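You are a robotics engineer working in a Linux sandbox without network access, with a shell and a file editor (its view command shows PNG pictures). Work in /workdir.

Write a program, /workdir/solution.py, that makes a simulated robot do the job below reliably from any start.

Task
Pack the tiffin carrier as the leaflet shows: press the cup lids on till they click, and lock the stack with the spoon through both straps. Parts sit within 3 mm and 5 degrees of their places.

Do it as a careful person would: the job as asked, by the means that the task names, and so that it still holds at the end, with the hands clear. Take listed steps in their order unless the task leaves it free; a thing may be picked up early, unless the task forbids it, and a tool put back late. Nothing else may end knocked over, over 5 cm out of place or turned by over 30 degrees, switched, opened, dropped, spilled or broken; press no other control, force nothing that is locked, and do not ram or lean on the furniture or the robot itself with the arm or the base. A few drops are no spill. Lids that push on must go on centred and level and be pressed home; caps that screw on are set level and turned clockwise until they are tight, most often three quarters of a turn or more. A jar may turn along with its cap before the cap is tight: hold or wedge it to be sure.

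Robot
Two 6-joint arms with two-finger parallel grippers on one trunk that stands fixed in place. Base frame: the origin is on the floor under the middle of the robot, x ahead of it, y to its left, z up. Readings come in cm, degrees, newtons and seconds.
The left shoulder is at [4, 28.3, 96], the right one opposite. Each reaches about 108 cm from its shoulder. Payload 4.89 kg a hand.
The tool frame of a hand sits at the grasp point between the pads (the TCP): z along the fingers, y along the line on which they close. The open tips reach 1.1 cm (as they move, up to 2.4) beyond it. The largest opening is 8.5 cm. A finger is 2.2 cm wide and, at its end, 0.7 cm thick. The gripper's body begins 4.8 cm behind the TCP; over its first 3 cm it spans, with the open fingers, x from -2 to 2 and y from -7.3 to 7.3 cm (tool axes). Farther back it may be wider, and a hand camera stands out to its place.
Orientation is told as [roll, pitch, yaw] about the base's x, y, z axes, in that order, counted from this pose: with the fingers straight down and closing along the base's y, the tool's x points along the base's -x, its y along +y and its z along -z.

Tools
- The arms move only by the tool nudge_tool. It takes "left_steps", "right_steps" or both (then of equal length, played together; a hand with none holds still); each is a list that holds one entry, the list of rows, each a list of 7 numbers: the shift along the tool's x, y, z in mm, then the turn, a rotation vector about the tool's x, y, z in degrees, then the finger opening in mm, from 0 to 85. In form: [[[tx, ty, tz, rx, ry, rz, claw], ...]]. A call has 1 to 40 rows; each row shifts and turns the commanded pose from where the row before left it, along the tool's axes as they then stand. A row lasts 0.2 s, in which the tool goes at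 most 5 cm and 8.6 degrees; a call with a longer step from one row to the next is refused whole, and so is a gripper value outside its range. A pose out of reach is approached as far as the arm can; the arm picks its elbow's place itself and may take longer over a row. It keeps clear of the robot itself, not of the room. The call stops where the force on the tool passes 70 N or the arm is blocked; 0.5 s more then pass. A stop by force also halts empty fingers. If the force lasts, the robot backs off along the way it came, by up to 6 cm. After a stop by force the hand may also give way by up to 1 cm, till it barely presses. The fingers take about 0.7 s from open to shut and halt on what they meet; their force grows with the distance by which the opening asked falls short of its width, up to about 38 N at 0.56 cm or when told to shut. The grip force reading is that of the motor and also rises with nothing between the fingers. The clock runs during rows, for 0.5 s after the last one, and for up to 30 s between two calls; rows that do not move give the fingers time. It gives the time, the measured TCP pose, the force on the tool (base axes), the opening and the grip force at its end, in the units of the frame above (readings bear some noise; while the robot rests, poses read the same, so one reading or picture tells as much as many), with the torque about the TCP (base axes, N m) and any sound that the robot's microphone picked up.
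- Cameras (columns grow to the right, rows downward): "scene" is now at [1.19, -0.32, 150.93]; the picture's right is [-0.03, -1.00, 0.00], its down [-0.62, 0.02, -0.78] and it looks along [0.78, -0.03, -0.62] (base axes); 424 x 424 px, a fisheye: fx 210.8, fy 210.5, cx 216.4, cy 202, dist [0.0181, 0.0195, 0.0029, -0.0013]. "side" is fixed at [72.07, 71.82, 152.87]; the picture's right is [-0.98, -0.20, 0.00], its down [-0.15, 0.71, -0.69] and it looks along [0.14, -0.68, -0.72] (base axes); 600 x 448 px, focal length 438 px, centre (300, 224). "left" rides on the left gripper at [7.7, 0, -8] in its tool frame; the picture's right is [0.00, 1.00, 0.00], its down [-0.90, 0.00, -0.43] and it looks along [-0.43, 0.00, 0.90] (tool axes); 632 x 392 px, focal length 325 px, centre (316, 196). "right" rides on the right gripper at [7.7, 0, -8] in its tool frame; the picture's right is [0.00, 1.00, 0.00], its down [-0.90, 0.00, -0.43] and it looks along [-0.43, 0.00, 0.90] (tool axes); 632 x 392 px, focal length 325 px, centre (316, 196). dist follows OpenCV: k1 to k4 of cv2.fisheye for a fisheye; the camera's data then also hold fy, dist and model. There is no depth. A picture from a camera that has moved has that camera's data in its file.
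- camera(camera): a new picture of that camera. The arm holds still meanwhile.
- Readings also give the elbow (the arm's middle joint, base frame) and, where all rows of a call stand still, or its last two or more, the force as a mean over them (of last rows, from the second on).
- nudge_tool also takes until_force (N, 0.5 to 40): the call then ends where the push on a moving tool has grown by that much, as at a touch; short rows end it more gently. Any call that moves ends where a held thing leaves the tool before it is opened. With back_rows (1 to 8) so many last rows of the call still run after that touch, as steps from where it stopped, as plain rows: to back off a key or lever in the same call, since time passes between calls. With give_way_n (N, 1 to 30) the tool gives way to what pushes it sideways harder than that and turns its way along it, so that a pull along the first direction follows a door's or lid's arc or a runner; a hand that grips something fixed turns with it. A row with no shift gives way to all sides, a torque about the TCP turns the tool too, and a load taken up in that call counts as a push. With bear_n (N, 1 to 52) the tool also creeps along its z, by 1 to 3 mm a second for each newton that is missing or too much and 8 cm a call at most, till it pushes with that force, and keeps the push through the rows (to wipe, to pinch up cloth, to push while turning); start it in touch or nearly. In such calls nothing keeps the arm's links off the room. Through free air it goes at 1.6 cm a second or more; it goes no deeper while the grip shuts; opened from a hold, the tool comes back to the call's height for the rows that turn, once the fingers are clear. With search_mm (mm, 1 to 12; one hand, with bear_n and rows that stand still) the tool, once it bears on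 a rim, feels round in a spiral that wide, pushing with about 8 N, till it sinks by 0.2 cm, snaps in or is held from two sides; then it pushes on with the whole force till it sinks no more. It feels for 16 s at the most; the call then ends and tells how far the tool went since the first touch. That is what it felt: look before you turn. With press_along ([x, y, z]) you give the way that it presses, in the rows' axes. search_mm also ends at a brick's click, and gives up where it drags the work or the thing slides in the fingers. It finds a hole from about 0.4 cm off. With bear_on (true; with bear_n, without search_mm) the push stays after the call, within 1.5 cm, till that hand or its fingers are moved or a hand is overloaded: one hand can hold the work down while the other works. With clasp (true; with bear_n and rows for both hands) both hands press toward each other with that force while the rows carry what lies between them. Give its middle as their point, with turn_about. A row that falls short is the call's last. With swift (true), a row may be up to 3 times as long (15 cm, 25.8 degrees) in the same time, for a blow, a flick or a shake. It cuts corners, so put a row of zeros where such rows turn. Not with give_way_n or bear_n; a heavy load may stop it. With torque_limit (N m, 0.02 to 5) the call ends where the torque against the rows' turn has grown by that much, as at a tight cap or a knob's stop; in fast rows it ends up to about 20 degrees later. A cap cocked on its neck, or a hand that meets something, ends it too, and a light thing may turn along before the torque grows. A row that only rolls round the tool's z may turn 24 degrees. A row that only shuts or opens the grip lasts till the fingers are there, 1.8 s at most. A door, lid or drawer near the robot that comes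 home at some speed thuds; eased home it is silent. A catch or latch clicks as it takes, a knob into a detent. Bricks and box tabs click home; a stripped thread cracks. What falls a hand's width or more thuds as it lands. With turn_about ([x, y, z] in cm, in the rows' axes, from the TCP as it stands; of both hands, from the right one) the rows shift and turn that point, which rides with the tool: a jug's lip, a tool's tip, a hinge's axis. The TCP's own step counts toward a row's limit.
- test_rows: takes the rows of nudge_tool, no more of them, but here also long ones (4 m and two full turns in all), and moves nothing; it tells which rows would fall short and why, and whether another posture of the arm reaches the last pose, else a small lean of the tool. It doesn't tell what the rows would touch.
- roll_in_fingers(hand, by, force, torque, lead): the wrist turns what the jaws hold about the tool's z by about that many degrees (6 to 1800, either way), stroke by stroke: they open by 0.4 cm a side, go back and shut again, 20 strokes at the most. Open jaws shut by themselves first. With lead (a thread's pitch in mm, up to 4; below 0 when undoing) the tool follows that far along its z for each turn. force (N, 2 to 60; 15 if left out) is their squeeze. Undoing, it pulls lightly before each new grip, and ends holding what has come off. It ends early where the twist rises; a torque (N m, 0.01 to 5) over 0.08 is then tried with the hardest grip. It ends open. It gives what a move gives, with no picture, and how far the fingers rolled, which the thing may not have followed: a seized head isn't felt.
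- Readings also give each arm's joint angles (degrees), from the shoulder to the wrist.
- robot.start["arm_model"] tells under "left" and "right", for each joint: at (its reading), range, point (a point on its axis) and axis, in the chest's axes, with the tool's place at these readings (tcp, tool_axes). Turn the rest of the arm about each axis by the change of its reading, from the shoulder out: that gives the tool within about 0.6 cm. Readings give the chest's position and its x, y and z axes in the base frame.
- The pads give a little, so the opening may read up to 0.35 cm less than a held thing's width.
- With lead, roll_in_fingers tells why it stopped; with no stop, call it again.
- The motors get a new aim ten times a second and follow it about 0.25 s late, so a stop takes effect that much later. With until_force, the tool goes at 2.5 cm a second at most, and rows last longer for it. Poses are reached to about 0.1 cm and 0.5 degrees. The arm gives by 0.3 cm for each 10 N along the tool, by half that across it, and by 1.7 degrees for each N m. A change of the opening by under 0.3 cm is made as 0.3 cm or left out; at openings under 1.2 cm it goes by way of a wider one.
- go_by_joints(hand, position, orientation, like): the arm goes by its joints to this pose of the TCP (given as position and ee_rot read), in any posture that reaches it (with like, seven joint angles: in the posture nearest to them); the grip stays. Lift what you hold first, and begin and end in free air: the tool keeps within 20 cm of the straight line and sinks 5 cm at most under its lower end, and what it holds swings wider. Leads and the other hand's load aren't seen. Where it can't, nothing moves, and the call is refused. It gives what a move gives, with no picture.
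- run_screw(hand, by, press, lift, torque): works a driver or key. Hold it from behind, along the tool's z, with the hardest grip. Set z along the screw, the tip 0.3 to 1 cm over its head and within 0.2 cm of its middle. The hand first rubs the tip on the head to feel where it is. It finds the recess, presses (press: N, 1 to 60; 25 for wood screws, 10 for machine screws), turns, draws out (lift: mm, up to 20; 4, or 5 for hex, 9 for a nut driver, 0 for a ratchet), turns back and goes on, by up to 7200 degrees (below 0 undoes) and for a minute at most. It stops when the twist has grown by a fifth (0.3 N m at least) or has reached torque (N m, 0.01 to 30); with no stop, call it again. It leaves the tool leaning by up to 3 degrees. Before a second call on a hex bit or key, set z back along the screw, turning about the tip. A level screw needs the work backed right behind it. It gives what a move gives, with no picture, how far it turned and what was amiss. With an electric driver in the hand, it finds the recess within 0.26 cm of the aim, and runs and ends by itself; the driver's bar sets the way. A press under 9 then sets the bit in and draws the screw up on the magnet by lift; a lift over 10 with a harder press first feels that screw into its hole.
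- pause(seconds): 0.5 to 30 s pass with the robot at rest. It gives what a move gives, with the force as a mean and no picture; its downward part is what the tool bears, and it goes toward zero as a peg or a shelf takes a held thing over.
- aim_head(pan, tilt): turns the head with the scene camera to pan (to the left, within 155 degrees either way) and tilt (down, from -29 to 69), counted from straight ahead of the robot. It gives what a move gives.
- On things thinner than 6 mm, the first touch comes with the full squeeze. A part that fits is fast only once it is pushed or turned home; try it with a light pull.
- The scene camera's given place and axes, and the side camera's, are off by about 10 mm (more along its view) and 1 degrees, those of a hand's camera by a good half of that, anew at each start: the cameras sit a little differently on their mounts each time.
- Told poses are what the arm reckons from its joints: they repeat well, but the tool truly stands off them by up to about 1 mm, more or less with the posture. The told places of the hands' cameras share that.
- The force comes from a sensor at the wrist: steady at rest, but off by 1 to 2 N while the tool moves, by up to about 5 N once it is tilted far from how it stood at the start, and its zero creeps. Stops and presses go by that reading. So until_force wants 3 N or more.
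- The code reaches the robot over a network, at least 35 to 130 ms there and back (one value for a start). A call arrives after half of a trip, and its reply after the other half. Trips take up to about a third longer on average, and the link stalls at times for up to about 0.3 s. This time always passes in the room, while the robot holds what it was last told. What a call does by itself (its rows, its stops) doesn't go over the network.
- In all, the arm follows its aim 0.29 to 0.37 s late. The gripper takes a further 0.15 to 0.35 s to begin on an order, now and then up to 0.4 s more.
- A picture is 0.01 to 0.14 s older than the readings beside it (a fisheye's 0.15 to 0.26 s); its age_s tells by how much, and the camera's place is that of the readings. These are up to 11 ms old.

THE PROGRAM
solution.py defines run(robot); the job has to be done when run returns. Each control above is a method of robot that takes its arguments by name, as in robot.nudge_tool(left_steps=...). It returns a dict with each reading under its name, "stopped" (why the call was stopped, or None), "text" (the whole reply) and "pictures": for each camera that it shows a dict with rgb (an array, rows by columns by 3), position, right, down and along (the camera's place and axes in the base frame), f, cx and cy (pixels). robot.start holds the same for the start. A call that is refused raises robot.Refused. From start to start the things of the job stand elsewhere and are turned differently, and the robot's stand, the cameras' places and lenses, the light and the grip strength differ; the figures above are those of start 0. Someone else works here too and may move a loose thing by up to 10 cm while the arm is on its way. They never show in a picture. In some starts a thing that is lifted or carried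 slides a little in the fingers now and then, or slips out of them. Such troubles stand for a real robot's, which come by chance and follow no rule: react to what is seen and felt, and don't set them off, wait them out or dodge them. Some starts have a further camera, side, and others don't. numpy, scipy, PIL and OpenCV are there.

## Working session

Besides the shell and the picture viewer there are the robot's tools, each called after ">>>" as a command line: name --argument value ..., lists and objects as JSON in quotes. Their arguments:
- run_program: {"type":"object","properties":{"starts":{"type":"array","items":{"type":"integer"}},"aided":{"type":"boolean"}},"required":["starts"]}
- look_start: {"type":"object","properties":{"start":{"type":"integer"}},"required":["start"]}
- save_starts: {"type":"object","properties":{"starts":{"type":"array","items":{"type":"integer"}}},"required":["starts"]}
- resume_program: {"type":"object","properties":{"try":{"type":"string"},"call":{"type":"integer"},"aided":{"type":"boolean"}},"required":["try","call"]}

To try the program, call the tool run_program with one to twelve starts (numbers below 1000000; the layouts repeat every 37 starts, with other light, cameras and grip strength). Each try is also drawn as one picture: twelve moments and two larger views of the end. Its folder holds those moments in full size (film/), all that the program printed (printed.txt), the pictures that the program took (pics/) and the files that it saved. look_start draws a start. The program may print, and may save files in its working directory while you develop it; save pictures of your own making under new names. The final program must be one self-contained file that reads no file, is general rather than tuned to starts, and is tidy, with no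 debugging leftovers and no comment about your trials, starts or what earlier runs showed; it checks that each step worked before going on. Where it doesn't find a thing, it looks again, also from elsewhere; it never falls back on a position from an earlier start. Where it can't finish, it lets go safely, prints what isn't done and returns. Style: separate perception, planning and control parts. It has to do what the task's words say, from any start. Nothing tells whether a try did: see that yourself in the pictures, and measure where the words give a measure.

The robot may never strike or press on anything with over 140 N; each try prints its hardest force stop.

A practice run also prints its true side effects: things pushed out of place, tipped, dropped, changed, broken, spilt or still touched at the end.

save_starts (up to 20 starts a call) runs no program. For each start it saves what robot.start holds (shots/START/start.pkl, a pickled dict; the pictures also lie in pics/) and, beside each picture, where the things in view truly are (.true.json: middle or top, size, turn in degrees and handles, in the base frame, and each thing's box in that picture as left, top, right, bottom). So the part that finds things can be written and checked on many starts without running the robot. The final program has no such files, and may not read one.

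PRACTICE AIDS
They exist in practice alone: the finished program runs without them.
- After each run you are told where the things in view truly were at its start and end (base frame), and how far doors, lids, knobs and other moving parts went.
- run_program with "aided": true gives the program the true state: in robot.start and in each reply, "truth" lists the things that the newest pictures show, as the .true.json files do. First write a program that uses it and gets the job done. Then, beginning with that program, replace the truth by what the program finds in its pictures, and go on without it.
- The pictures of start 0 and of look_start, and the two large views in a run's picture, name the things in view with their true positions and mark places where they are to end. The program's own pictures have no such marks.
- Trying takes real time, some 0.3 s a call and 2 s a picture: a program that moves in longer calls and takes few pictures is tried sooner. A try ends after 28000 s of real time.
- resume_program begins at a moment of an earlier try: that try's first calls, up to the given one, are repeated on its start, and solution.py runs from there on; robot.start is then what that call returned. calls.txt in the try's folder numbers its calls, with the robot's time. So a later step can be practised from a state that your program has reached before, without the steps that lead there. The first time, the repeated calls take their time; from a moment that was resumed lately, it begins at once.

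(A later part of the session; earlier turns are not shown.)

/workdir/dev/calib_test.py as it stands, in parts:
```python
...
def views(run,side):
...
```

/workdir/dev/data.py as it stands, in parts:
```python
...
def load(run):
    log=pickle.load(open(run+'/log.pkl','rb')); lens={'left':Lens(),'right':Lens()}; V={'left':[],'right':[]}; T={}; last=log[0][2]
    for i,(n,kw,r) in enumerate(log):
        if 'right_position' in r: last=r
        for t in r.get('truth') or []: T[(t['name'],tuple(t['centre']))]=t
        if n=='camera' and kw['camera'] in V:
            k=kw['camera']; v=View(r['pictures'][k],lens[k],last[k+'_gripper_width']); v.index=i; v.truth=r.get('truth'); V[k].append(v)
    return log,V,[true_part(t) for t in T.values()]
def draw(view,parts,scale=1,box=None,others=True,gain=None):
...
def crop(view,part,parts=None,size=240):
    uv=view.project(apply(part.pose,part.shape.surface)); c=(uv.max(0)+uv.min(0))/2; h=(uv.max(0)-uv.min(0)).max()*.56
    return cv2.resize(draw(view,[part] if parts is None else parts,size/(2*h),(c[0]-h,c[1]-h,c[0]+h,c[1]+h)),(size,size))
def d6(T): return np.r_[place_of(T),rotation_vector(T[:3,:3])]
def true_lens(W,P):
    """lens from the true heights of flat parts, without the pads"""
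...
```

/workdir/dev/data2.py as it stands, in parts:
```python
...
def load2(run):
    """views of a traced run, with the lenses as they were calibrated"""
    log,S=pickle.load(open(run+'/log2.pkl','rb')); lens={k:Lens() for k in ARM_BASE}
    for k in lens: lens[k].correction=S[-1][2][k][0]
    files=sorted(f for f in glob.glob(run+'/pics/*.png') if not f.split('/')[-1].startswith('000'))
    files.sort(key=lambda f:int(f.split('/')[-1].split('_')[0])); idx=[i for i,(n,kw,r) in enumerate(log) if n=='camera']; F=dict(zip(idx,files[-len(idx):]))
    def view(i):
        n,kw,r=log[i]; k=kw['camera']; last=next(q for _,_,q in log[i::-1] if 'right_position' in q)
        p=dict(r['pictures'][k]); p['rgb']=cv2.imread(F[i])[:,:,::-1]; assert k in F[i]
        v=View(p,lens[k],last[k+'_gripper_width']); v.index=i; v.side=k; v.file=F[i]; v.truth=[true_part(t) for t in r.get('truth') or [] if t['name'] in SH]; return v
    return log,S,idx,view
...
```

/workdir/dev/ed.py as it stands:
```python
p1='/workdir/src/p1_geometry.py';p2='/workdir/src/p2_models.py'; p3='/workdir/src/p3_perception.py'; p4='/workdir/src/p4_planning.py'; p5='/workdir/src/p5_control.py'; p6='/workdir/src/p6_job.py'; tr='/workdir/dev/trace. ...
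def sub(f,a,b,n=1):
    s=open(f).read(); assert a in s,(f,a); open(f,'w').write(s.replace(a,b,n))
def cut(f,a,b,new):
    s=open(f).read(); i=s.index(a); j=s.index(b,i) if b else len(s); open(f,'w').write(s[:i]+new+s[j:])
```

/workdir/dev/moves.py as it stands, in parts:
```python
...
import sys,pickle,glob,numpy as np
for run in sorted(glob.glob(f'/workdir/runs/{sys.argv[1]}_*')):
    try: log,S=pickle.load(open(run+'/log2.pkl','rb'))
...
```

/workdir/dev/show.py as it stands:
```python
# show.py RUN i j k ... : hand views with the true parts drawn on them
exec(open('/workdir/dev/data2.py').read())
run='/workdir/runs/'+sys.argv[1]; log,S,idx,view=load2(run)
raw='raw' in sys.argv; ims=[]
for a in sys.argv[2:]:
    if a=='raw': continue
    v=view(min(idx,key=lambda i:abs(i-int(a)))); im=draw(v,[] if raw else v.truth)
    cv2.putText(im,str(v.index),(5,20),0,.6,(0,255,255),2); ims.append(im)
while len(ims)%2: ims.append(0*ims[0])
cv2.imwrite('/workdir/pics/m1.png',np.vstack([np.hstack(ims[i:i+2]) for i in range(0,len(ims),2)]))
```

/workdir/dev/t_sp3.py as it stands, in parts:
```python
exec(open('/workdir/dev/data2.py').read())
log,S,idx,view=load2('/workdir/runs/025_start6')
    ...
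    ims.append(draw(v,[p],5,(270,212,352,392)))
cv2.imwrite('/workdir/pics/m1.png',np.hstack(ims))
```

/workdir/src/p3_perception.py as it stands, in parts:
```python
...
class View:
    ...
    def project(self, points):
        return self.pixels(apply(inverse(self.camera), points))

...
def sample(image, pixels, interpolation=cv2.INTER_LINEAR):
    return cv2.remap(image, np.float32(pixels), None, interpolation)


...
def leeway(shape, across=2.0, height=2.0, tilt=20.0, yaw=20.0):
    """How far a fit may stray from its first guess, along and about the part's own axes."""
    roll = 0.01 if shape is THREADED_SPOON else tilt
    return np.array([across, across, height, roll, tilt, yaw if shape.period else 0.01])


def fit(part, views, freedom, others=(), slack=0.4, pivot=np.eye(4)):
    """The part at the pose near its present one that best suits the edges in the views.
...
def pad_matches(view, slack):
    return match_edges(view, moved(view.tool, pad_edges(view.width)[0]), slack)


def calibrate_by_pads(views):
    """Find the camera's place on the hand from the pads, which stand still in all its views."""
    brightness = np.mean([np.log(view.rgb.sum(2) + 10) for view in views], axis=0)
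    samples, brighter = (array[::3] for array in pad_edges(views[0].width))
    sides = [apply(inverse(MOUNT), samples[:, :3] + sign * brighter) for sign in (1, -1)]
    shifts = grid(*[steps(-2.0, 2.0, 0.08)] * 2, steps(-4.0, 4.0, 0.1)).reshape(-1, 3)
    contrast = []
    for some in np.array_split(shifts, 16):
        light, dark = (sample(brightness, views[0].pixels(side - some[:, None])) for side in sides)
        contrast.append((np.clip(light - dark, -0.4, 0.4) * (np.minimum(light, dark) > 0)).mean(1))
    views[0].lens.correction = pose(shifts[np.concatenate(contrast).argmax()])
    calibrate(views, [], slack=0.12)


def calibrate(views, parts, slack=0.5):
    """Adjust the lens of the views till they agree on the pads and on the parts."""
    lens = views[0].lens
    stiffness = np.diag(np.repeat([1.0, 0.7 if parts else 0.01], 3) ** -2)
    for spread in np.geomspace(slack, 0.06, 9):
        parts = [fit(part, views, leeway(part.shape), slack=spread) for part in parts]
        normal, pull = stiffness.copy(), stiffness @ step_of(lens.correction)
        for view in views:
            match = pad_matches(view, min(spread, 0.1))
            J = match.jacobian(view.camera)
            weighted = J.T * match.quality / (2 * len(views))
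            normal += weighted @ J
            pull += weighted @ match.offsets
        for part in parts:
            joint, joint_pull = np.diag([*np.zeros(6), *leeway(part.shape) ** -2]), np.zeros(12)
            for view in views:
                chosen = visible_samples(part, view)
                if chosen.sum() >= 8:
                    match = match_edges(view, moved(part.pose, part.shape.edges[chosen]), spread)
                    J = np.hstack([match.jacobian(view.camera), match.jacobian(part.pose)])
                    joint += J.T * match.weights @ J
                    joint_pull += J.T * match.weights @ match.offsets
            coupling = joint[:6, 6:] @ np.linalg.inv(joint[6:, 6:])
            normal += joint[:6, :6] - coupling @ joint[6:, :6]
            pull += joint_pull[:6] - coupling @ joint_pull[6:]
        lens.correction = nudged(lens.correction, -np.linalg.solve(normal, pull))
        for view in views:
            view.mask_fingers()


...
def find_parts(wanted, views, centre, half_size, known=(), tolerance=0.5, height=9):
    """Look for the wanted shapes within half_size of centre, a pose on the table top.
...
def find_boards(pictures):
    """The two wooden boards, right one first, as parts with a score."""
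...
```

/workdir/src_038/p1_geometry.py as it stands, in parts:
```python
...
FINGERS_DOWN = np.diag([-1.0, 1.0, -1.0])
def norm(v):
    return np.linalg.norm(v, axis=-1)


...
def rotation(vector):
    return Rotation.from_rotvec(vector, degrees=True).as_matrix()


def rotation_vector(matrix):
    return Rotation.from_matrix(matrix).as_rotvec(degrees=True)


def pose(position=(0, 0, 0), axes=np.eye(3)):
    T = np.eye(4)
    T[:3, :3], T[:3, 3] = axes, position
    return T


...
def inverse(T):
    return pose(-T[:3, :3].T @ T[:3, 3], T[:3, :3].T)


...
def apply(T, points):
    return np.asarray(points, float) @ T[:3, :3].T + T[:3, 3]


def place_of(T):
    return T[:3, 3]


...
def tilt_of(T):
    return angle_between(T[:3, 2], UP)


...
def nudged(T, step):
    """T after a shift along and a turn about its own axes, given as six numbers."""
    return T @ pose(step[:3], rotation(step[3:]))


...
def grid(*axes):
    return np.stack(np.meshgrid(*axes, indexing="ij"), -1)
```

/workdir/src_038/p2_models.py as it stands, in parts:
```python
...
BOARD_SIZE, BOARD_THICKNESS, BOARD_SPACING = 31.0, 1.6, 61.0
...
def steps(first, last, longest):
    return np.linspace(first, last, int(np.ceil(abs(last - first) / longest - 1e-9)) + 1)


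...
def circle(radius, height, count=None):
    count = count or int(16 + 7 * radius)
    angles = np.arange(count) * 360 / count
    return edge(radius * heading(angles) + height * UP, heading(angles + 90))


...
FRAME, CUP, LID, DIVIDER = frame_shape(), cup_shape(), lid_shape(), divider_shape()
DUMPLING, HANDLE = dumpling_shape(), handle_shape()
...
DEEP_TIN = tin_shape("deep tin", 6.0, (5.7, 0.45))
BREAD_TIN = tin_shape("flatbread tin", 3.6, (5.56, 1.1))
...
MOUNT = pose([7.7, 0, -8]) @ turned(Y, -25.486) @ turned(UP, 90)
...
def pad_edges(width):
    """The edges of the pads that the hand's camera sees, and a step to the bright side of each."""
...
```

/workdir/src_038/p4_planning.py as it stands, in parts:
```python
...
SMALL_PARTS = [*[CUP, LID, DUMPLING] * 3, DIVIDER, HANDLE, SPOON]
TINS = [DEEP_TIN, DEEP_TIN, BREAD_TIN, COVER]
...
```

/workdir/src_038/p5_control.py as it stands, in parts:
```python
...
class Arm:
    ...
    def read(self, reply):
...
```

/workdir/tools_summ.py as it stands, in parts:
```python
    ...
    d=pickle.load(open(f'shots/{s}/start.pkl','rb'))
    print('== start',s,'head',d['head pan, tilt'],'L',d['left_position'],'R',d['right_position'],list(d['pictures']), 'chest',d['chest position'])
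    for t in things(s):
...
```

```bash
cd /workdir; cat > dev/mosaic.py <<'E'
# mosaic.py RUN:i:x,y,z[:halfsize] ... : crops of hand views round a point
exec(open('/workdir/dev/data2.py').read())
ims=[]; cache={}
for a in sys.argv[1:]:
    run,ii,p,*h=a.split(':'); p=np.array(list(map(float,p.split(',')))); h=float(h[0]) if h else 7
    if run not in cache: cache[run]=load2('/workdir/runs/'+run)
    log,S,idx,view=cache[run]
    lo,hi=(list(map(int,ii.split('-')))*2)[:2]
    for i in [i for i in idx if lo<=i<=hi]:
        v=view(i); c=v.project(p); r=h*v.focal/norm(p-place_of(v.camera))
        im=cv2.resize(draw(v,[],240/(2*r),(c[0]-r,c[1]-r,c[0]+r,c[1]+r)),(240,240)); cv2.putText(im,f'{run} {i}',(3,15),0,.45,(0,255,255),1); ims.append(im)
while len(ims)%5: ims.append(0*ims[0])
cv2.imwrite('/workdir/pics/m1.png',np.vstack([np.hstack(ims[i:i+5]) for i in range(0,len(ims),5)]))
E
grep -vE "stock|stack [123]|SEAT" runs/038_start18/out.txt | sed -E 's/ +/ /g' | cut -c1-250 | head -12
OMP_NUM_THREADS=1 python3 dev/mosaic.py 038_start4:222-232:65.8,-26.7,78 038_start14:406-415:75.5,-31.3,76.7 038_start18:1-12:66,-39,77:14
python3 - <<'E'
import pickle
for run,name in (('038_start4','relish cup'),('038_start14','relish cup lid'),('038_start18','relish cup')):
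    log,S=pickle.load(open(f'/workdir/runs/{run}/log2.pkl','rb'))
    T={tuple(t['centre']):t for n,k,r in log[-70:] for t in r.get('truth') or [] if t['name']==name}
    for t in T.values(): print(run,t['centre'],t['size'],t['tilt'])
E
```

```text
[39] survey missing ['frame', 'cup', 'cup', 'cup', 'lid', 'lid', 'lid', 'deep tin', 'divider', 'dumpling', 'dumpling', 'handle', 'spoon'] [0.43, 0.42] 
 {'left': array([-0.15, -0.22, -1.44, 0.46, -0.31, -0.04]), 'right': array([-0.38, 0.41, 0.29, 0. , -0. , -0.01])} 
 dumpling:0.32/0 flatbread tin:0.66/0 deep tin:0.58/1 cover:0.48/10
[39] look over [ 78.02 -12.98 74. ] ['frame', 'cup', 'cup', 'cup', 'lid', 'lid', 'lid', 'deep tin', 'divider', 'dumpling', 'dumpling', 'handle', 'spoon']
[52] now missing ['frame', 'cup', 'cup', 'cup', 'lid', 'lid', 'lid', 'deep tin', 'divider', 'dumpling', 'dumpling', 'handle', 'spoon'] cover s0.48 tilt 10.0/15 err [-0.17 -0.44 -1.01]
[52] look over [ 71.13 -12.99 74. ] ['frame', 'cup', 'cup', 'cup', 'lid', 'lid', 'lid', 'deep tin', 'divider', 'dumpling', 'dumpling', 'handle', 'spoon']
[62] now missing ['frame', 'cup', 'cup', 'cup', 'lid', 'lid', 'lid', 'deep tin', 'divider', 'dumpling', 'dumpling', 'handle', 'spoon'] cover s0.48 tilt 10.0/15 err [-0.17 -0.44 -1.01]
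[62] look over [ 85.11 -13.62 74. ] ['frame', 'cup', 'cup', 'cup', 'lid', 'lid', 'lid', 'deep tin', 'divider', 'dumpling', 'dumpling', 'handle', 'spoon']
[72] now missing ['frame', 'cup', 'cup', 'cup', 'lid', 'lid', 'lid', 'deep tin', 'divider', 'dumpling', 'dumpling', 'handle', 'spoon'] cover s0.48 tilt 10.0/15 err [-0.17 -0.44 -1.01]
[72] look over [72.11 8.99 74. ] ['frame', 'cup', 'cup', 'cup', 'lid', 'lid', 'lid', 'deep tin', 'divider', 'dumpling', 'dumpling', 'handle', 'spoon']
[85] now missing ['frame', 'cup', 'cup', 'cup', 'lid', 'lid', 'lid', 'deep tin', 'divider', 'dumpling', 'dumpling', 'handle', 'spoon'] cover s0.48 tilt 10.0/15 err [-0.17 -0.44 -1.01]
[85] look over [86.09 8.36 74. ] ['frame', 'cup', 'cup', 'cup', 'lid', 'lid', 'lid', 'deep tin', 'divider', 'dumpling', 'dumpling', 'handle', 'spoon']
038_start4 [73.6, -6.0, 76.4] [4.7, 4.7, 3.0] 0
038_start4 [65.8, -26.7, 78.0] [4.7, 4.7, 3.0] 89
038_start4 [66.0, -37.1, 77.1] [4.7, 4.7, 3.0] 0
038_start14 [75.5, -31.3, 76.7] [4.9, 4.9, 2.2] 180
038_start14 [77.8, -16.5, 78.6] [4.9, 4.9, 2.2] 0
038_start18 [65.6, -30.5, 77.1] [4.7, 4.7, 3.0] 0
038_start18 [66.0, -39.3, 77.1] [4.7, 4.7, 3.0] 0
038_start18 [65.0, -48.8, 77.1] [4.7, 4.7, 3.0] 0Traceback (most recent call last):
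  File "/workdir/dev/mosaic.py", line 6, in <module>
    if run not in cache: cache[run]=load2('/workdir/runs/'+run)
                                    ~~~~~^^^^^^^^^^^^^^^^^^^^^^
  File "<string>", line 5, in load2
IndexError: list index out of range
```

View /workdir/pics/m1.png

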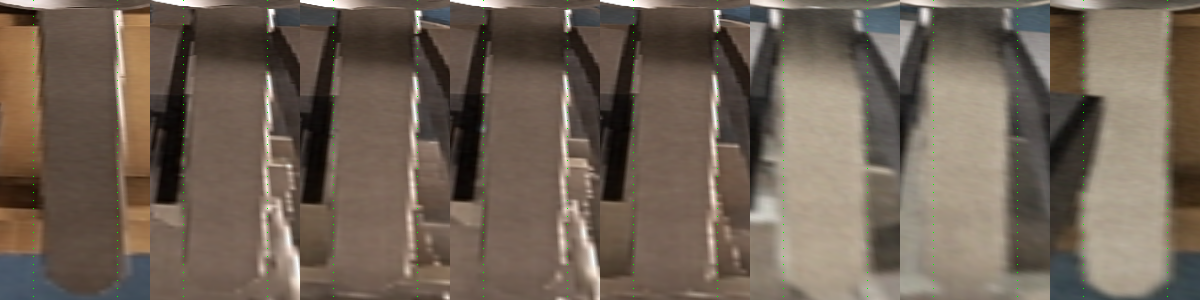

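```bash
cd /workdir; sed -i 's/    for k in lens: lens\[k\].correction=S\[-1\]\[2\]\[k\]\[0\]/    for k in lens: lens[k].correction=S[-1][2][k][0] if S else np.eye(4)/' dev/data2.py
OMP_NUM_THREADS=1 python3 dev/mosaic.py 038_start4:222-232:65.8,-26.7,78 038_start14:406-415:75.5,-31.3,76.7 ; cp pics/m1.png pics/m2.png; python3 dev/show.py 038_start18 3 7 24 28 raw; python3 -c "
import cv2,numpy as np
a,b=cv2.imread('/workdir/pics/m2.png'),cv2.imread('/workdir/pics/m1.png'); b=cv2.resize(b,(1200,744)); cv2.imwrite('/workdir/pics/m1.png',np.vstack([a,b]))"
```

```text
(no output)
```

View /workdir/pics/m1.png

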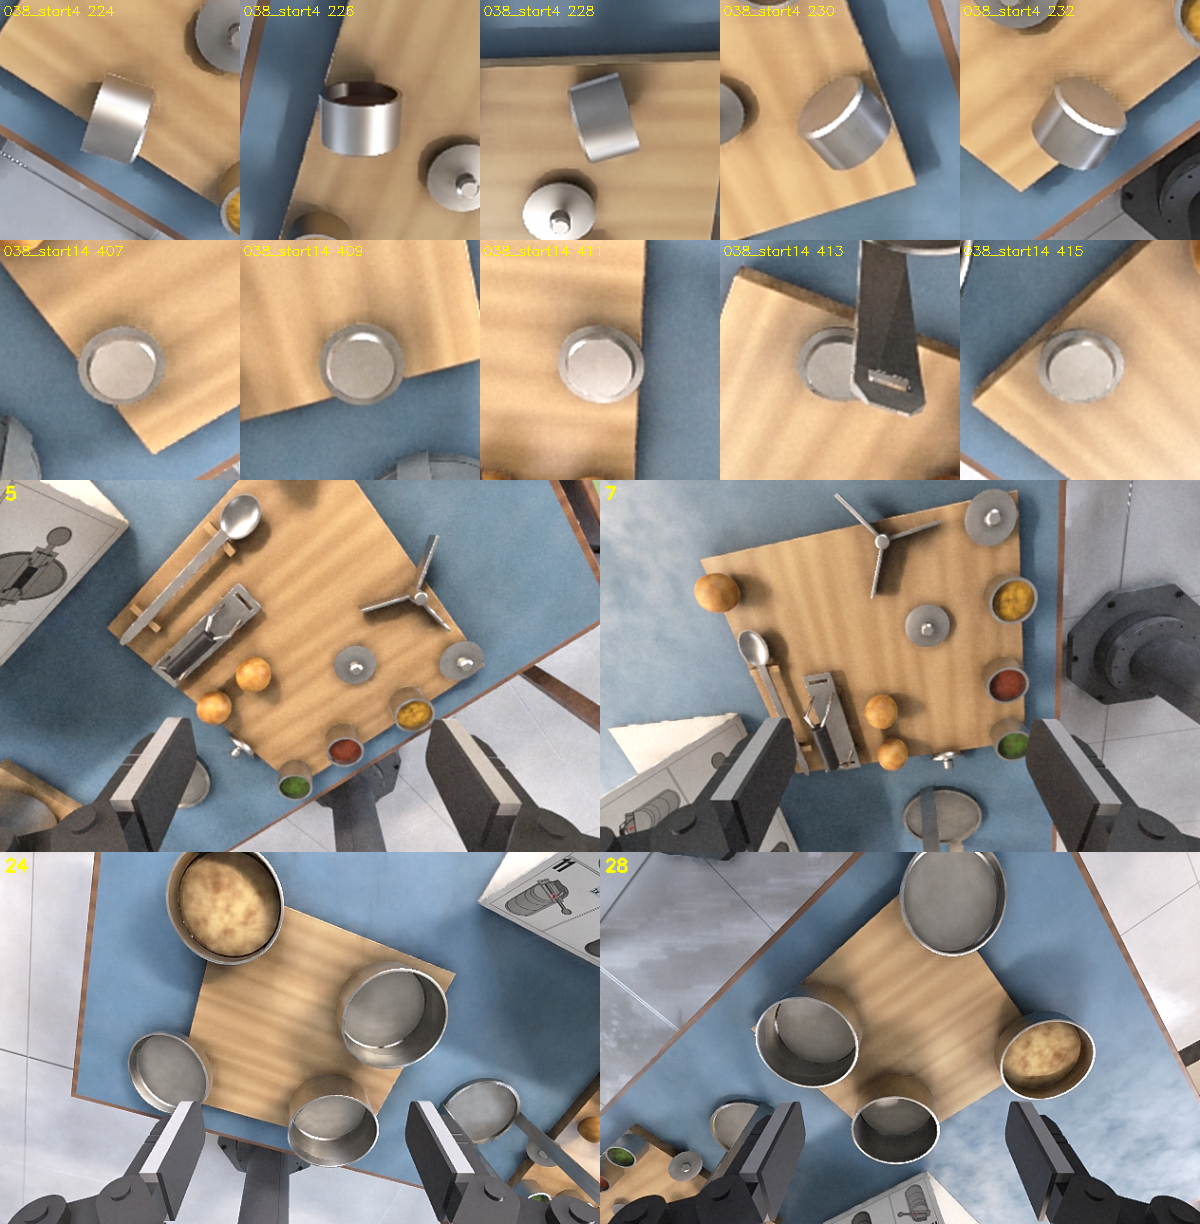

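```bash
cd /workdir; sed -n 40,60p dev/data.py; cat > /tmp/c18.py <<'E'
exec(open('/workdir/dev/data2.py').read())
log,S,idx,view=load2('/workdir/runs/'+sys.argv[1])
V=[view(i) for i in idx[:16]]
P=list({tuple(p.centre):p for v in V for p in v.truth}.values())
for side in ('right','left'):
    W=[v for v in V if v.side==side]; print(side,[v.index for v in W],W[0].focal,W[0].width)
    calibrate_by_pads(W); print(' pads',d6(W[0].lens.correction), [round(float(pad_matches(v,.06).quality.mean()),2) for v in W[:3]])
    print('  ',[(p.shape.name,round(float(fit(p,W,leeway(p.shape)).score),2),(fit(p,W,leeway(p.shape)).place-p.place).round(1)) for p in P if p.shape in ((CUP,HANDLE) if side=='right' else (DEEP_TIN,BREAD_TIN))])
    v=W[2]; im=draw(v,[],2,(0,192,632,392))
    for u in v.project(apply(v.tool,pad_edges(v.width)[0][:,:3])): cv2.circle(im,(int((u[0]+.5)*2),int((u[1]-192+.5)*2)),1,(0,255,0),-1)
    ims=[im] if side=='right' else ims+[im]
cv2.imwrite('/workdir/pics/m1.png',np.vstack(ims))
E
OMP_NUM_THREADS=1 python3 /tmp/c18.py 038_start18
```

```text
        for p in flat:
            for v in W:
                ch=visible_samples(p,v)
                if ch.sum()<8: continue
                m=match_edges(v,moved(p.pose,p.shape.edges[ch]),spread); J=m.jacobian(v.camera); N+=J.T*m.weights@J*10; g+=J.T*m.weights@m.offsets*10
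        lens.correction=nudged(lens.correction,-np.linalg.solve(N,g))
    for v in W: v.mask_fingers()
RUNS=sorted(glob.glob('/workdir/runs/017*'))+sorted(glob.glob('/workdir/runs/018*'))
right [5, 7, 9, 11, 13, 15, 17, 19] 325.3 8.52
 pads [-0.38  0.41  0.29  0.   -0.   -0.01] [0.84, 0.8, 0.79]
   [('cup', 0.34, array([-0.1, -0.3, -0.1])), ('cup', 0.38, array([ 0.1, -0.2, -0.1])), ('handle', 0.37, array([ 0.3, -0. , -0. ])), ('cup', 0.35, array([ 0.3,  0.2, -0.1]))]
left [24, 26, 28, 30, 32, 34, 37, 39] 325.3 8.52
 pads [-0.21 -0.3  -1.4   0.   -0.   -0.  ] [0.94, 0.82, 0.91]
   [('deep tin', 0.5, array([ 0. ,  0.2, -0.3])), ('flatbread tin', 0.5, array([-0.3, -0.1, -0.1])), ('deep tin', 0.48, array([-0.2,  0.2, -0.2]))]
```

View /workdir/pics/m1.png

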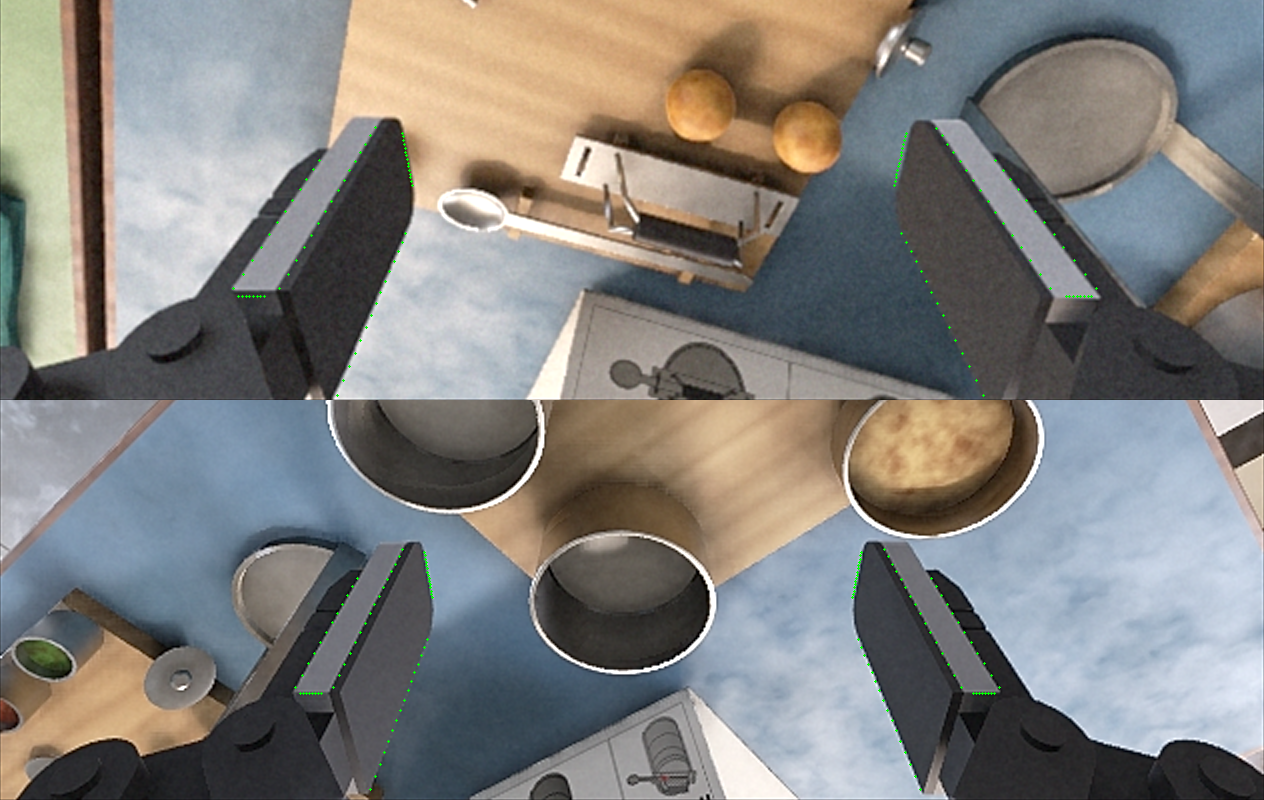

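```bash
cd /workdir; cat > /tmp/e.py <<'E'
exec(open('/workdir/dev/ed.py').read())
sub(p3,'''def calibrate(views, parts, slack=0.5):''','''def calibrate_by_board(views, board):
    """Swing the lens round the pads till the views agree best on the edges in the board's plane."""
    def agreement(correction):
        lens.correction = correction
        seen = np.array([sample(image, view.project(cells)) for image, view in zip(edges, views)])
        return (seen.sum(0) ** 2 - (seen ** 2).sum(0)).mean()

    lens, cells = views[0].lens, apply(board.pose, grid(*[steps(-19, 19, 0.35)] * 2, [BOARD_THICKNESS])[:, :, 0])
    strengths = [view.free * np.minimum(view.gradient[..., 0] + view.gradient[..., 2], 6) for view in views]
    edges = [cv2.GaussianBlur(image, (0, 0), 1.5) - cv2.GaussianBlur(image, (0, 0), 6) for image in strengths]
    pads = pose(apply(inverse(MOUNT @ lens.correction), np.zeros(3)))
    swings = grid(*[steps(-2.4, 2.4, 0.3)] * 2, [0]).reshape(-1, 3)
    lens.correction = max([lens.correction @ pads @ pose(axes=rotation(swing)) @ inverse(pads) for swing in swings],
                          key=agreement)


def calibrate(views, parts, slack=0.5):''')
sub(p6,'''                calibrate_by_pads(views)
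''','''                calibrate_by_pads(views)
                calibrate_by_board(views, board)
''')
E
python3 /tmp/e.py; nproc; cat > dev/t_survey.py <<'E'
# offline survey on recorded views
exec(open('/workdir/dev/data2.py').read())
run=sys.argv[1]; log,S,idx,view=load2('/workdir/runs/'+run)
pics=[]
import json
for n in ('scene','left','right'):
    try:
        p=dict(log[0][2]['pictures'][n])
        if p.get('rgb') is None: raise KeyError
        pics.append(p)
    except KeyError: pass
boards=find_boards(pics); V=[view(i) for i in idx[:16]]
P=list({tuple(p.centre):p for v in V for p in v.truth}.values()); known=[]
for board,shapes,hs in zip(boards,(SMALL_PARTS,TINS),(32,36)):
    side=V[0].side if shapes is SMALL_PARTS else V[8].side; W=V[:8] if shapes is SMALL_PARTS else V[8:]
    if any(v.side!=side for v in W): W=[v for v in W if v.side==side]
    old=d6(W[0].lens.correction); t=time.process_time(); a=b=0
    if not(shapes is TINS and side==V[0].side):
        calibrate_by_pads(W); calibrate_by_board(W,board); a=d6(W[0].lens.correction)[3:5]
        plain=[s for s in shapes if s in (CUP,HANDLE,*TINS)]
        calibrate(W,find_parts(plain,W,board.pose,hs,tolerance=1.5))
    F=find_parts(shapes,W,board.pose,hs,known); calibrate(W,[p for p in F if p.shape is not DUMPLING],.2); known+=F
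    err=[min((norm((p.middle-q.centre)[:2 if p.shape is DIVIDER else 3]) for q in P if q.shape is p.shape),default=9) for p in F]
    print(run,side[0],'boot',a,'final',d6(W[0].lens.correction)[3:],'old',old[3:],f'{len(F)}/{len(shapes)}',' '.join(f'{p.shape.name}:{p.score:.2f}/{e:.1f}' for p,e in zip(F,err) if e>(.45 if p.shape is not DIVIDER else 1.8) or p.score<.5 and p.shape is not DUMPLING))
E
ls -d runs/038_* runs/029_* | cut -d/ -f2 | OMP_NUM_THREADS=1 xargs -P 8 -n1 python3 dev/t_survey.py 2>&1 | sort | cut -c1-170
```

```text
2
029_start0 l boot [-0.3 -0.6] final [-0.46 -0.62  0.34] old [-0.46 -0.62  0.34] 4/4 
029_start0 r boot [0.3 0. ] final [ 0.05 -0.04  0.13] old [ 0.06 -0.04  0.13] 12/12 lid:0.65/9.7
029_start1 r boot 0 final [-0.44  0.42  0.45] old [-0.48  0.38  0.6 ] 4/4 
029_start1 r boot [-0.3  0.6] final [-0.48  0.38  0.6 ] old [-0.48  0.38  0.6 ] 12/12 lid:0.63/8.0
029_start10 l boot [0.  0.3] final [-0.02  0.25  0.09] old [-0.02  0.25  0.09] 4/4 
029_start10 r boot [ 0.3 -0.3] final [ 0.06 -0.29  0.19] old [ 0.06 -0.29  0.19] 11/12 lid:0.63/16.1 lid:0.48/0.0
029_start11 l boot [-0.3  0. ] final [-0.35 -0.01  0.21] old [-0.35 -0.01  0.21] 4/4 
029_start11 r boot [ 0.  -0.3] final [-0.14 -0.24 -0.14] old [-0.13 -0.23 -0.15] 12/12 lid:0.67/8.6
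029_start12 l boot [-0.3 -0.6] final [-0.41 -0.42 -0.36] old [-0.41 -0.41 -0.36] 4/4 
029_start12 r boot [ 0.3 -0.6] final [ 0.2  -0.49  0.12] old [ 0.21 -0.49  0.12] 12/12 lid:0.65/8.4
029_start2 l boot [ 0. -0.] final [ 0.05  0.13 -0.15] old [ 0.05  0.13 -0.15] 4/4 
029_start2 r boot [-0.3  0. ] final [-0.34  0.07  0.01] old [-0.33  0.07  0.01] 12/12 lid:0.66/9.4
029_start22 l boot [-0.3 -0. ] final [-0.21  0.05 -0.71] old [-0.21  0.05 -0.71] 4/4 
029_start22 r boot [-0.6  0.3] final [-0.59  0.23 -0.  ] old [-0.59  0.23 -0.  ] 12/12 lid:0.57/13.3 divider:0.45/1.3
029_start36 l boot [ 0.3 -0.6] final [ 0.18 -0.58  0.59] old [ 0.18 -0.58  0.59] 4/4 
029_start36 r boot [ 0.6 -0.3] final [ 0.59 -0.39  0.17] old [ 0.6  -0.39  0.16] 12/12 lid:0.66/8.6
029_start4 l boot [-0.3 -0. ] final [-0.35 -0.1  -0.02] old [-0.35 -0.1  -0.02] 4/4 
029_start4 r boot [-0.3  0.3] final [-0.29  0.39 -0.22] old [-0.28  0.39 -0.22] 11/12 lid:0.66/9.3
029_start5 l boot [ 0. -0.] final [-0.11 -0.01 -0.12] old [-0.11 -0.01 -0.12] 4/4 
029_start5 r boot [-0.3 -0.6] final [-0.2  -0.51 -0.28] old [-0.2  -0.51 -0.27] 12/12 lid:0.44/19.0
029_start8 l boot [0.3 0.3] final [ 0.13  0.26 -0.15] old [ 0.13  0.26 -0.15] 4/4 
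029_start8 r boot [-0.3 -0.6] final [-0.21 -0.54 -0.17] old [-0.21 -0.54 -0.17] 12/12 lid:0.63/10.9
029_start9 l boot [-0.6 -0.3] final [-0.54 -0.31  0.49] old [-0.54 -0.31  0.49] 4/4 
029_start9 r boot [ 0. -0.] final [ 0.03  0.09 -0.16] old [ 0.04  0.09 -0.16] 12/12 lid:0.62/13.1
038_start0 l boot [-0.3 -0.6] final [-0.47 -0.64  0.38] old [-0.47 -0.64  0.38] 4/4 
038_start0 r boot [0.3 0. ] final [ 0.07 -0.05  0.1 ] old [ 0.07 -0.05  0.1 ] 12/12 lid:0.66/9.7
038_start11 l boot [-0.3  0. ] final [-0.33 -0.    0.2 ] old [-0.33 -0.    0.2 ] 4/4 
038_start11 r boot [ 0.  -0.3] final [-0.15 -0.22 -0.11] old [-0.14 -0.21 -0.12] 12/12 lid:0.66/8.6
038_start12 l boot [-0.3 -0.6] final [-0.41 -0.42 -0.34] old [-0.41 -0.42 -0.34] 4/4 
038_start12 r boot [ 0.3 -0.6] final [ 0.22 -0.47  0.1 ] old [ 0.22 -0.47  0.1 ] 12/12 lid:0.64/8.4
038_start13 l boot [-0.3  0.9] final [-0.22  0.76  0.21] old [-0.22  0.76  0.21] 4/4 
038_start13 r boot [-0.3 -0. ] final [-0.39  0.25 -0.33] old [-0.39  0.25 -0.33] 12/12 lid:0.64/8.0
038_start14 l boot [-0.3  0.3] final [-0.26  0.47 -0.16] old [-0.26  0.47 -0.16] 4/4 
038_start14 r boot [ 0.  -0.3] final [-0.03 -0.17 -0.26] old [-0.02 -0.16 -0.27] 12/12 lid:0.61/15.2
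038_start15 l boot [ 0.  -0.3] final [-0.05 -0.24  0.2 ] old [-0.05 -0.24  0.2 ] 4/4 
038_start15 r boot [ 0.6 -0.3] final [ 0.43 -0.15 -0.06] old [ 0.43 -0.15 -0.06] 12/12 lid:0.54/7.8 divider:0.49/1.4
038_start16 l boot [-0.3  0.3] final [-0.28  0.18  0.63] old [-0.28  0.18  0.63] 4/4 
038_start16 r boot [0.6 0.3] final [0.38 0.1  0.36] old [0.38 0.1  0.36] 12/12 lid:0.67/8.1
038_start18 l boot [ 0.  -0.3] final [ 0.46 -0.31 -0.04] old [0. 0. 0.] 3/4 flatbread tin:0.51/0.8 deep tin:0.49/1.0 cover:0.47/1.1
038_start18 r boot [ 0.  -0.9] final [ 0.05 -0.67 -0.32] old [0. 0. 0.] 11/12 lid:0.57/12.3
038_start2 l boot [ 0. -0.] final [ 0.06  0.13 -0.13] old [ 0.06  0.13 -0.13] 4/4 
038_start2 r boot [-0.3  0. ] final [-0.35  0.05  0.02] old [-0.34  0.05  0.02] 12/12 lid:0.67/9.4
038_start22 l boot [-0.3 -0. ] final [-0.21  0.06 -0.68] old [-0.21  0.06 -0.68] 4/4 
038_start22 r boot [-0.6  0.3] final [-0.63  0.22  0.01] old [-0.62  0.23  0.01] 12/12 lid:0.56/13.3 divider:0.45/1.3
038_start36 l boot [ 0.  -0.3] final [ 0.17 -0.58  0.6 ] old [ 0.17 -0.57  0.6 ] 4/4 
038_start36 r boot [ 0.6 -0.3] final [ 0.56 -0.4   0.24] old [ 0.57 -0.4   0.23] 12/12 lid:0.66/8.6
038_start4 l boot [-0.3 -0. ] final [-0.35 -0.12 -0.01] old [-0.35 -0.12 -0.01] 4/4 
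038_start4 r boot [-0.3  0.3] final [-0.28  0.41 -0.25] old [-0.27  0.42 -0.24] 11/12 lid:0.67/9.3
```

```bash
cd /workdir; cat > /tmp/c18.py <<'E'
exec(open('/workdir/dev/data2.py').read())
log,S,idx,view=load2('/workdir/runs/038_start18')
boards=find_boards([log[0][2]['pictures'][n] for n in ('scene','left','right')])
V=[view(i) for i in idx[:16]]
P=list({tuple(p.centre):p for v in V for p in v.truth}.values()); W=V[8:]; board=boards[1]
def rep(F): print('  ',[(p.shape.name,round(float(p.score),2),round(float(tilt_of(p.pose))),min((p.middle-q.centre for q in P),key=norm).round(2)) for p in F])
true_lens(W,[p for p in P if p.shape in TINS]); print('true',d6(W[0].lens.correction),[round(float(pad_matches(v,.06).quality.mean()),2) for v in W[:3]]); rep(find_parts(TINS,W,board.pose,36))
ims=[crop(v,p) for p in P if p.shape in (DEEP_TIN,BREAD_TIN) for v in W[:5]]
cv2.imwrite('/workdir/pics/m1.png',np.vstack([np.hstack(ims[i:i+5]) for i in (0,5,10)]))
calibrate_by_pads(W); calibrate_by_board(W,board); print(d6(W[0].lens.correction))
F=find_parts(TINS,W,board.pose,36,tolerance=1.5); rep(F); calibrate(W,F); print(d6(W[0].lens.correction))
F=find_parts(TINS,W,board.pose,36); rep(F); calibrate(W,F,.2); print(d6(W[0].lens.correction))
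for i in idx[8:16]:
    r=log[i][2]; p=r['pictures']['left']; last=next(q for _,_,q in log[i::-1] if 'right_position' in q); print(i,p['age_s'] if 'age_s' in p else '',place_of(view(i).tool)-last['left_position'],last['left_gripper_width'])
E
OMP_NUM_THREADS=1 python3 /tmp/c18.py
```

```text
true [-0.03 -0.44 -2.08 -0.15 -0.48  0.21] [0.06, 0.16, 0.14]
   [('flatbread tin', 0.67, 0, array([-0.05,  0.03,  0.03])), ('deep tin', 0.64, 1, array([-0.1 ,  0.07,  0.02])), ('deep tin', 0.63, 1, array([-0.07,  0.09, -0.05])), ('cover', 0.64, 15, array([-0.04,  0.04, -0.05]))]
[-0.15 -0.3  -1.4   0.   -0.3  -0.  ]
   [('flatbread tin', 0.58, 2, array([-0.29, -0.14, -0.09])), ('cover', 0.56, 16, array([-0.04, -0.24, -0.12])), ('deep tin', 0.55, 2, array([ 0.09,  0.2 , -0.21])), ('deep tin', 0.51, 1, array([-0.19,  0.15, -0.22]))]
[-0.16 -0.22 -1.45  0.51 -0.3  -0.07]
   [('flatbread tin', 0.51, 4, array([ 0.04, -0.05, -0.84])), ('deep tin', 0.49, 1, array([-0.22, -0.03, -0.99])), ('cover', 0.47, 9, array([-0.13, -0.34, -1.01]))]
[-0.15 -0.22 -1.44  0.46 -0.31 -0.04]
24 0.106 [-0.41 -0.15 -0.73] 8.52
26 0.099 [-0.18 -0.35 -0.7 ] 8.52
28 0.103 [ 0.19 -0.24 -0.67] 8.52
30 0.082 [ 0.24  0.08 -0.72] 8.52
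32 0.075 [-0.01  0.3  -0.7 ] 8.52
34 0.078 [-0.26  0.15 -0.72] 8.52
37 0.092 [ 0.24  0.19 -0.71] 8.52
39 0.101 [ 0.14 -0.31 -0.7 ] 8.52
```

View /workdir/pics/m1.png

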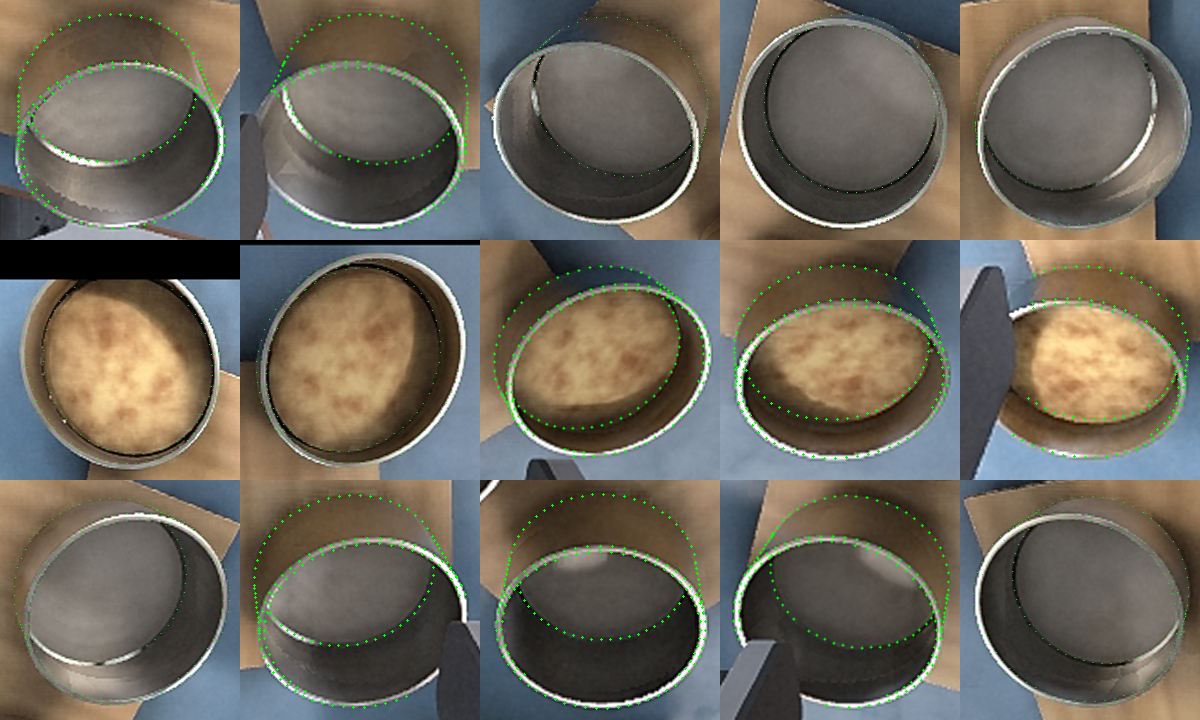

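```bash
cd /workdir; cat > /tmp/m.py <<'E'
exec(open('/workdir/dev/data2.py').read())
def mount(r,p,side):
    T=pose(r[side+'_position'],Rotation.from_euler('xyz',r[side+'_ee_rot'],degrees=True).as_matrix()@FINGERS_DOWN)
    axes=np.array([p[k] for k in ('right','down','along')]).T
    return d6(inverse(MOUNT)@inverse(T)@pose(p['position'],Rotation.from_matrix(axes).as_matrix()))
n=0
for f in sorted(glob.glob('/workdir/shots/*/start.pkl'),key=lambda f:int(f.split('/')[-2])):
    r=pickle.load(open(f,'rb')); M=[mount(r,r['pictures'][s],s) for s in ('left','right')]; n+=1
    if abs(np.array(M)).max()>.15 or n<3: print(f.split('/')[-2],*M,r['pictures']['left']['f'],r['pictures']['left']['rgb'].shape)
print(n)
for run in sorted(glob.glob('/workdir/runs/038*')):
    log,S=pickle.load(open(run+'/log2.pkl','rb')); out={'left':[],'right':[]}
    for n,kw,r in log:
        if 'right_position' in r: last=r
        if n=='camera' and kw['camera'] in out: out[kw['camera']].append(mount(last,r['pictures'][kw['camera']],kw['camera']))
    r=log[0][2]
    print(run[14:],*[f'{np.mean(v,0)} sd {np.std(v,0).max():.2f}' for v in out.values() if v])
E
python3 /tmp/m.py
```

```text
0 [-0.01 -0.12 -0.05  0.08 -0.04 -0.  ] [-0.04 -0.01  0.09  0.03  0.03 -0.04] 325.3 (392, 632, 3)
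1 [ 0.05 -0.09 -0.03  0.   -0.06  0.01] [-0.04 -0.01  0.06 -0.02 -0.12 -0.01] 325.3 (392, 632, 3)
18 [-0.03 -0.04  0.75 -0.04  0.05  0.15] [-0.02  0.03  0.07 -0.04  0.1   0.08] 325.3 (392, 632, 3)
19 [ 0.05  0.05  0.05  0.01 -0.1  -0.04] [ 0.04 -0.56  0.02  0.07 -0.07 -0.03] 325.3 (392, 632, 3)
33 [ 0.13  0.    0.   -0.07  0.1   0.06] [-0.06 -0.04  0.01  0.    0.16  0.1 ] 325.3 (392, 632, 3)
37
038_start0 [ 0.02 -0.02 -0.02  0.01  0.02 -0.04] sd 0.08 [-0.02 -0.01  0.05  0.02  0.02 -0.04] sd 0.04
038_start11 [-0.01 -0.01  0.    0.01  0.03 -0.07] sd 0.08 [-0.   -0.02  0.06 -0.    0.04 -0.07] sd 0.04
038_start12 [ 0.01  0.03  0.02 -0.01 -0.01  0.07] sd 0.07 [ 0.02 -0.02  0.04 -0.03 -0.01  0.06] sd 0.07
038_start13 [-0.02 -0.01  0.   -0.02 -0.05  0.05] sd 0.06 [-0.01 -0.01  0.04  0.01 -0.06  0.05] sd 0.06
038_start14 [-0.    0.01  0.02 -0.01  0.01 -0.07] sd 0.07 [ 0.01 -0.01  0.05  0.    0.02 -0.07] sd 0.05
038_start15 [-0.   -0.04 -0.01  0.01  0.04 -0.01] sd 0.07 [-0.02 -0.01  0.06  0.    0.03 -0.02] sd 0.05
038_start16 [ 0.    0.03  0.02 -0.01  0.    0.01] sd 0.06 [ 0.01 -0.01  0.04 -0.01 -0.    0.01] sd 0.05
038_start18 [-0.01  0.    0.78  0.01 -0.02  0.05] sd 0.10 [-0.   -0.01  0.06 -0.01 -0.01  0.05] sd 0.09
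038_start2 [ 0.02  0.02  0.02  0.01 -0.05  0.06] sd 0.07 [ 0.02 -0.02  0.04  0.03 -0.04  0.07] sd 0.06
038_start22 [-0.01 -0.02 -0.01  0.01 -0.01 -0.02] sd 0.08 [-0.   -0.    0.05  0.01 -0.02 -0.03] sd 0.07
038_start36 [ 0.01  0.02  0.03 -0.    0.03 -0.02] sd 0.06 [ 0.01 -0.02  0.04 -0.    0.03 -0.02] sd 0.05
038_start4 [-0.01  0.01  0.02  0.   -0.   -0.03] sd 0.08 [ 0.01 -0.01  0.06  0.    0.   -0.02] sd 0.05
```

```bash
cd /workdir; cat > /tmp/m.py <<'E'
exec(open('/workdir/dev/data2.py').read())
def reading(r,side): return pose(r[side+'_position'],Rotation.from_euler('xyz',r[side+'_ee_rot'],degrees=True).as_matrix()@FINGERS_DOWN)
def told(p): return pose(p['position'],Rotation.from_matrix(np.array([p[k] for k in ('right','down','along')]).T).as_matrix())@inverse(MOUNT)
def diff(A,B): return np.r_[place_of(A)-place_of(B),rotation_vector(A[:3,:3]@B[:3,:3].T)]
pairs=[];dead=[]
for run in ('038_start0','038_start2','038_start13','038_start15'):
    log,S=pickle.load(open(f'/workdir/runs/{run}/log2.pkl','rb')); prev=None; cmd=None; n_calls=0
    for n,kw,r in log:
        if 'right_position' in r: last=r
        if n=='nudge_tool' and 'right_steps' in kw and cmd is not None:
            if r['stopped']: cmd=None; continue
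            n_calls+=1
            for row in kw['right_steps'][0]: cmd=nudged(cmd,np.array(row[:6])/[10,10,10,1,1,1])
        if n=='camera' and kw['camera']=='right':
            T=told(r['pictures']['right']); e=diff(reading(last,'right'),T)
            if prev is not None: pairs.append((norm(place_of(T)-place_of(prev[0])),*e,*prev[1]))
            if cmd is not None: dead.append((n_calls,norm(place_of(T)-place_of(prev[0])),*diff(cmd,T)))
            prev=(T,e); cmd=T; n_calls=0
p=np.array(pairs); d=np.array(dead)
print('reading sd',p[:,1:7].std(0))
for lo,hi in ((0,3),(3,8),(8,15),(15,99)):
    q=p[(p[:,0]>=lo)&(p[:,0]<hi)]; print(lo,hi,len(q),'corr',np.array([np.corrcoef(q[:,1+k],q[:,7+k])[0,1] for k in range(6)]))
    q=d[(d[:,1]>=lo)&(d[:,1]<hi)]; print('    dead',len(q),'median abs',np.median(abs(q[:,2:]),0),'90%',np.percentile(abs(q[:,2:]),90,axis=0))
for k in (1,2,3,4): q=d[d[:,0]==k]; print(k,len(q),np.median(abs(q[:,2:]),0))
E
python3 /tmp/m.py
```

```text
reading sd [0.03 0.03 0.02 0.06 0.04 0.07]
0 3 12 corr [ 0.55  0.76 -0.44  0.56  0.29  0.86]
    dead 10 median abs [0.02 0.01 0.04 0.19 0.12 0.15] 90% [0.06 0.07 0.07 0.4  0.25 0.31]
3 8 148 corr [0.77 0.67 0.11 0.82 0.48 0.83]
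    dead 144 median abs [0.03 0.03 0.03 0.12 0.1  0.11] 90% [0.07 0.07 0.06 0.31 0.27 0.32]
8 15 133 corr [0.73 0.72 0.13 0.76 0.51 0.75]
    dead 106 median abs [0.03 0.03 0.03 0.14 0.12 0.12] 90% [0.07 0.07 0.07 0.32 0.27 0.28]
15 99 134 corr [0.76 0.75 0.03 0.7  0.46 0.81]
    dead 123 median abs [0.06 0.03 0.05 0.14 0.14 0.15] 90% [0.14 0.1  0.13 0.32 0.32 0.32]
1 192 [0.03 0.03 0.03 0.12 0.11 0.11]
2 68 [0.04 0.02 0.04 0.15 0.1  0.18]
3 37 [0.04 0.04 0.03 0.19 0.14 0.14]
4 20 [0.06 0.05 0.07 0.13 0.17 0.1 ]
```

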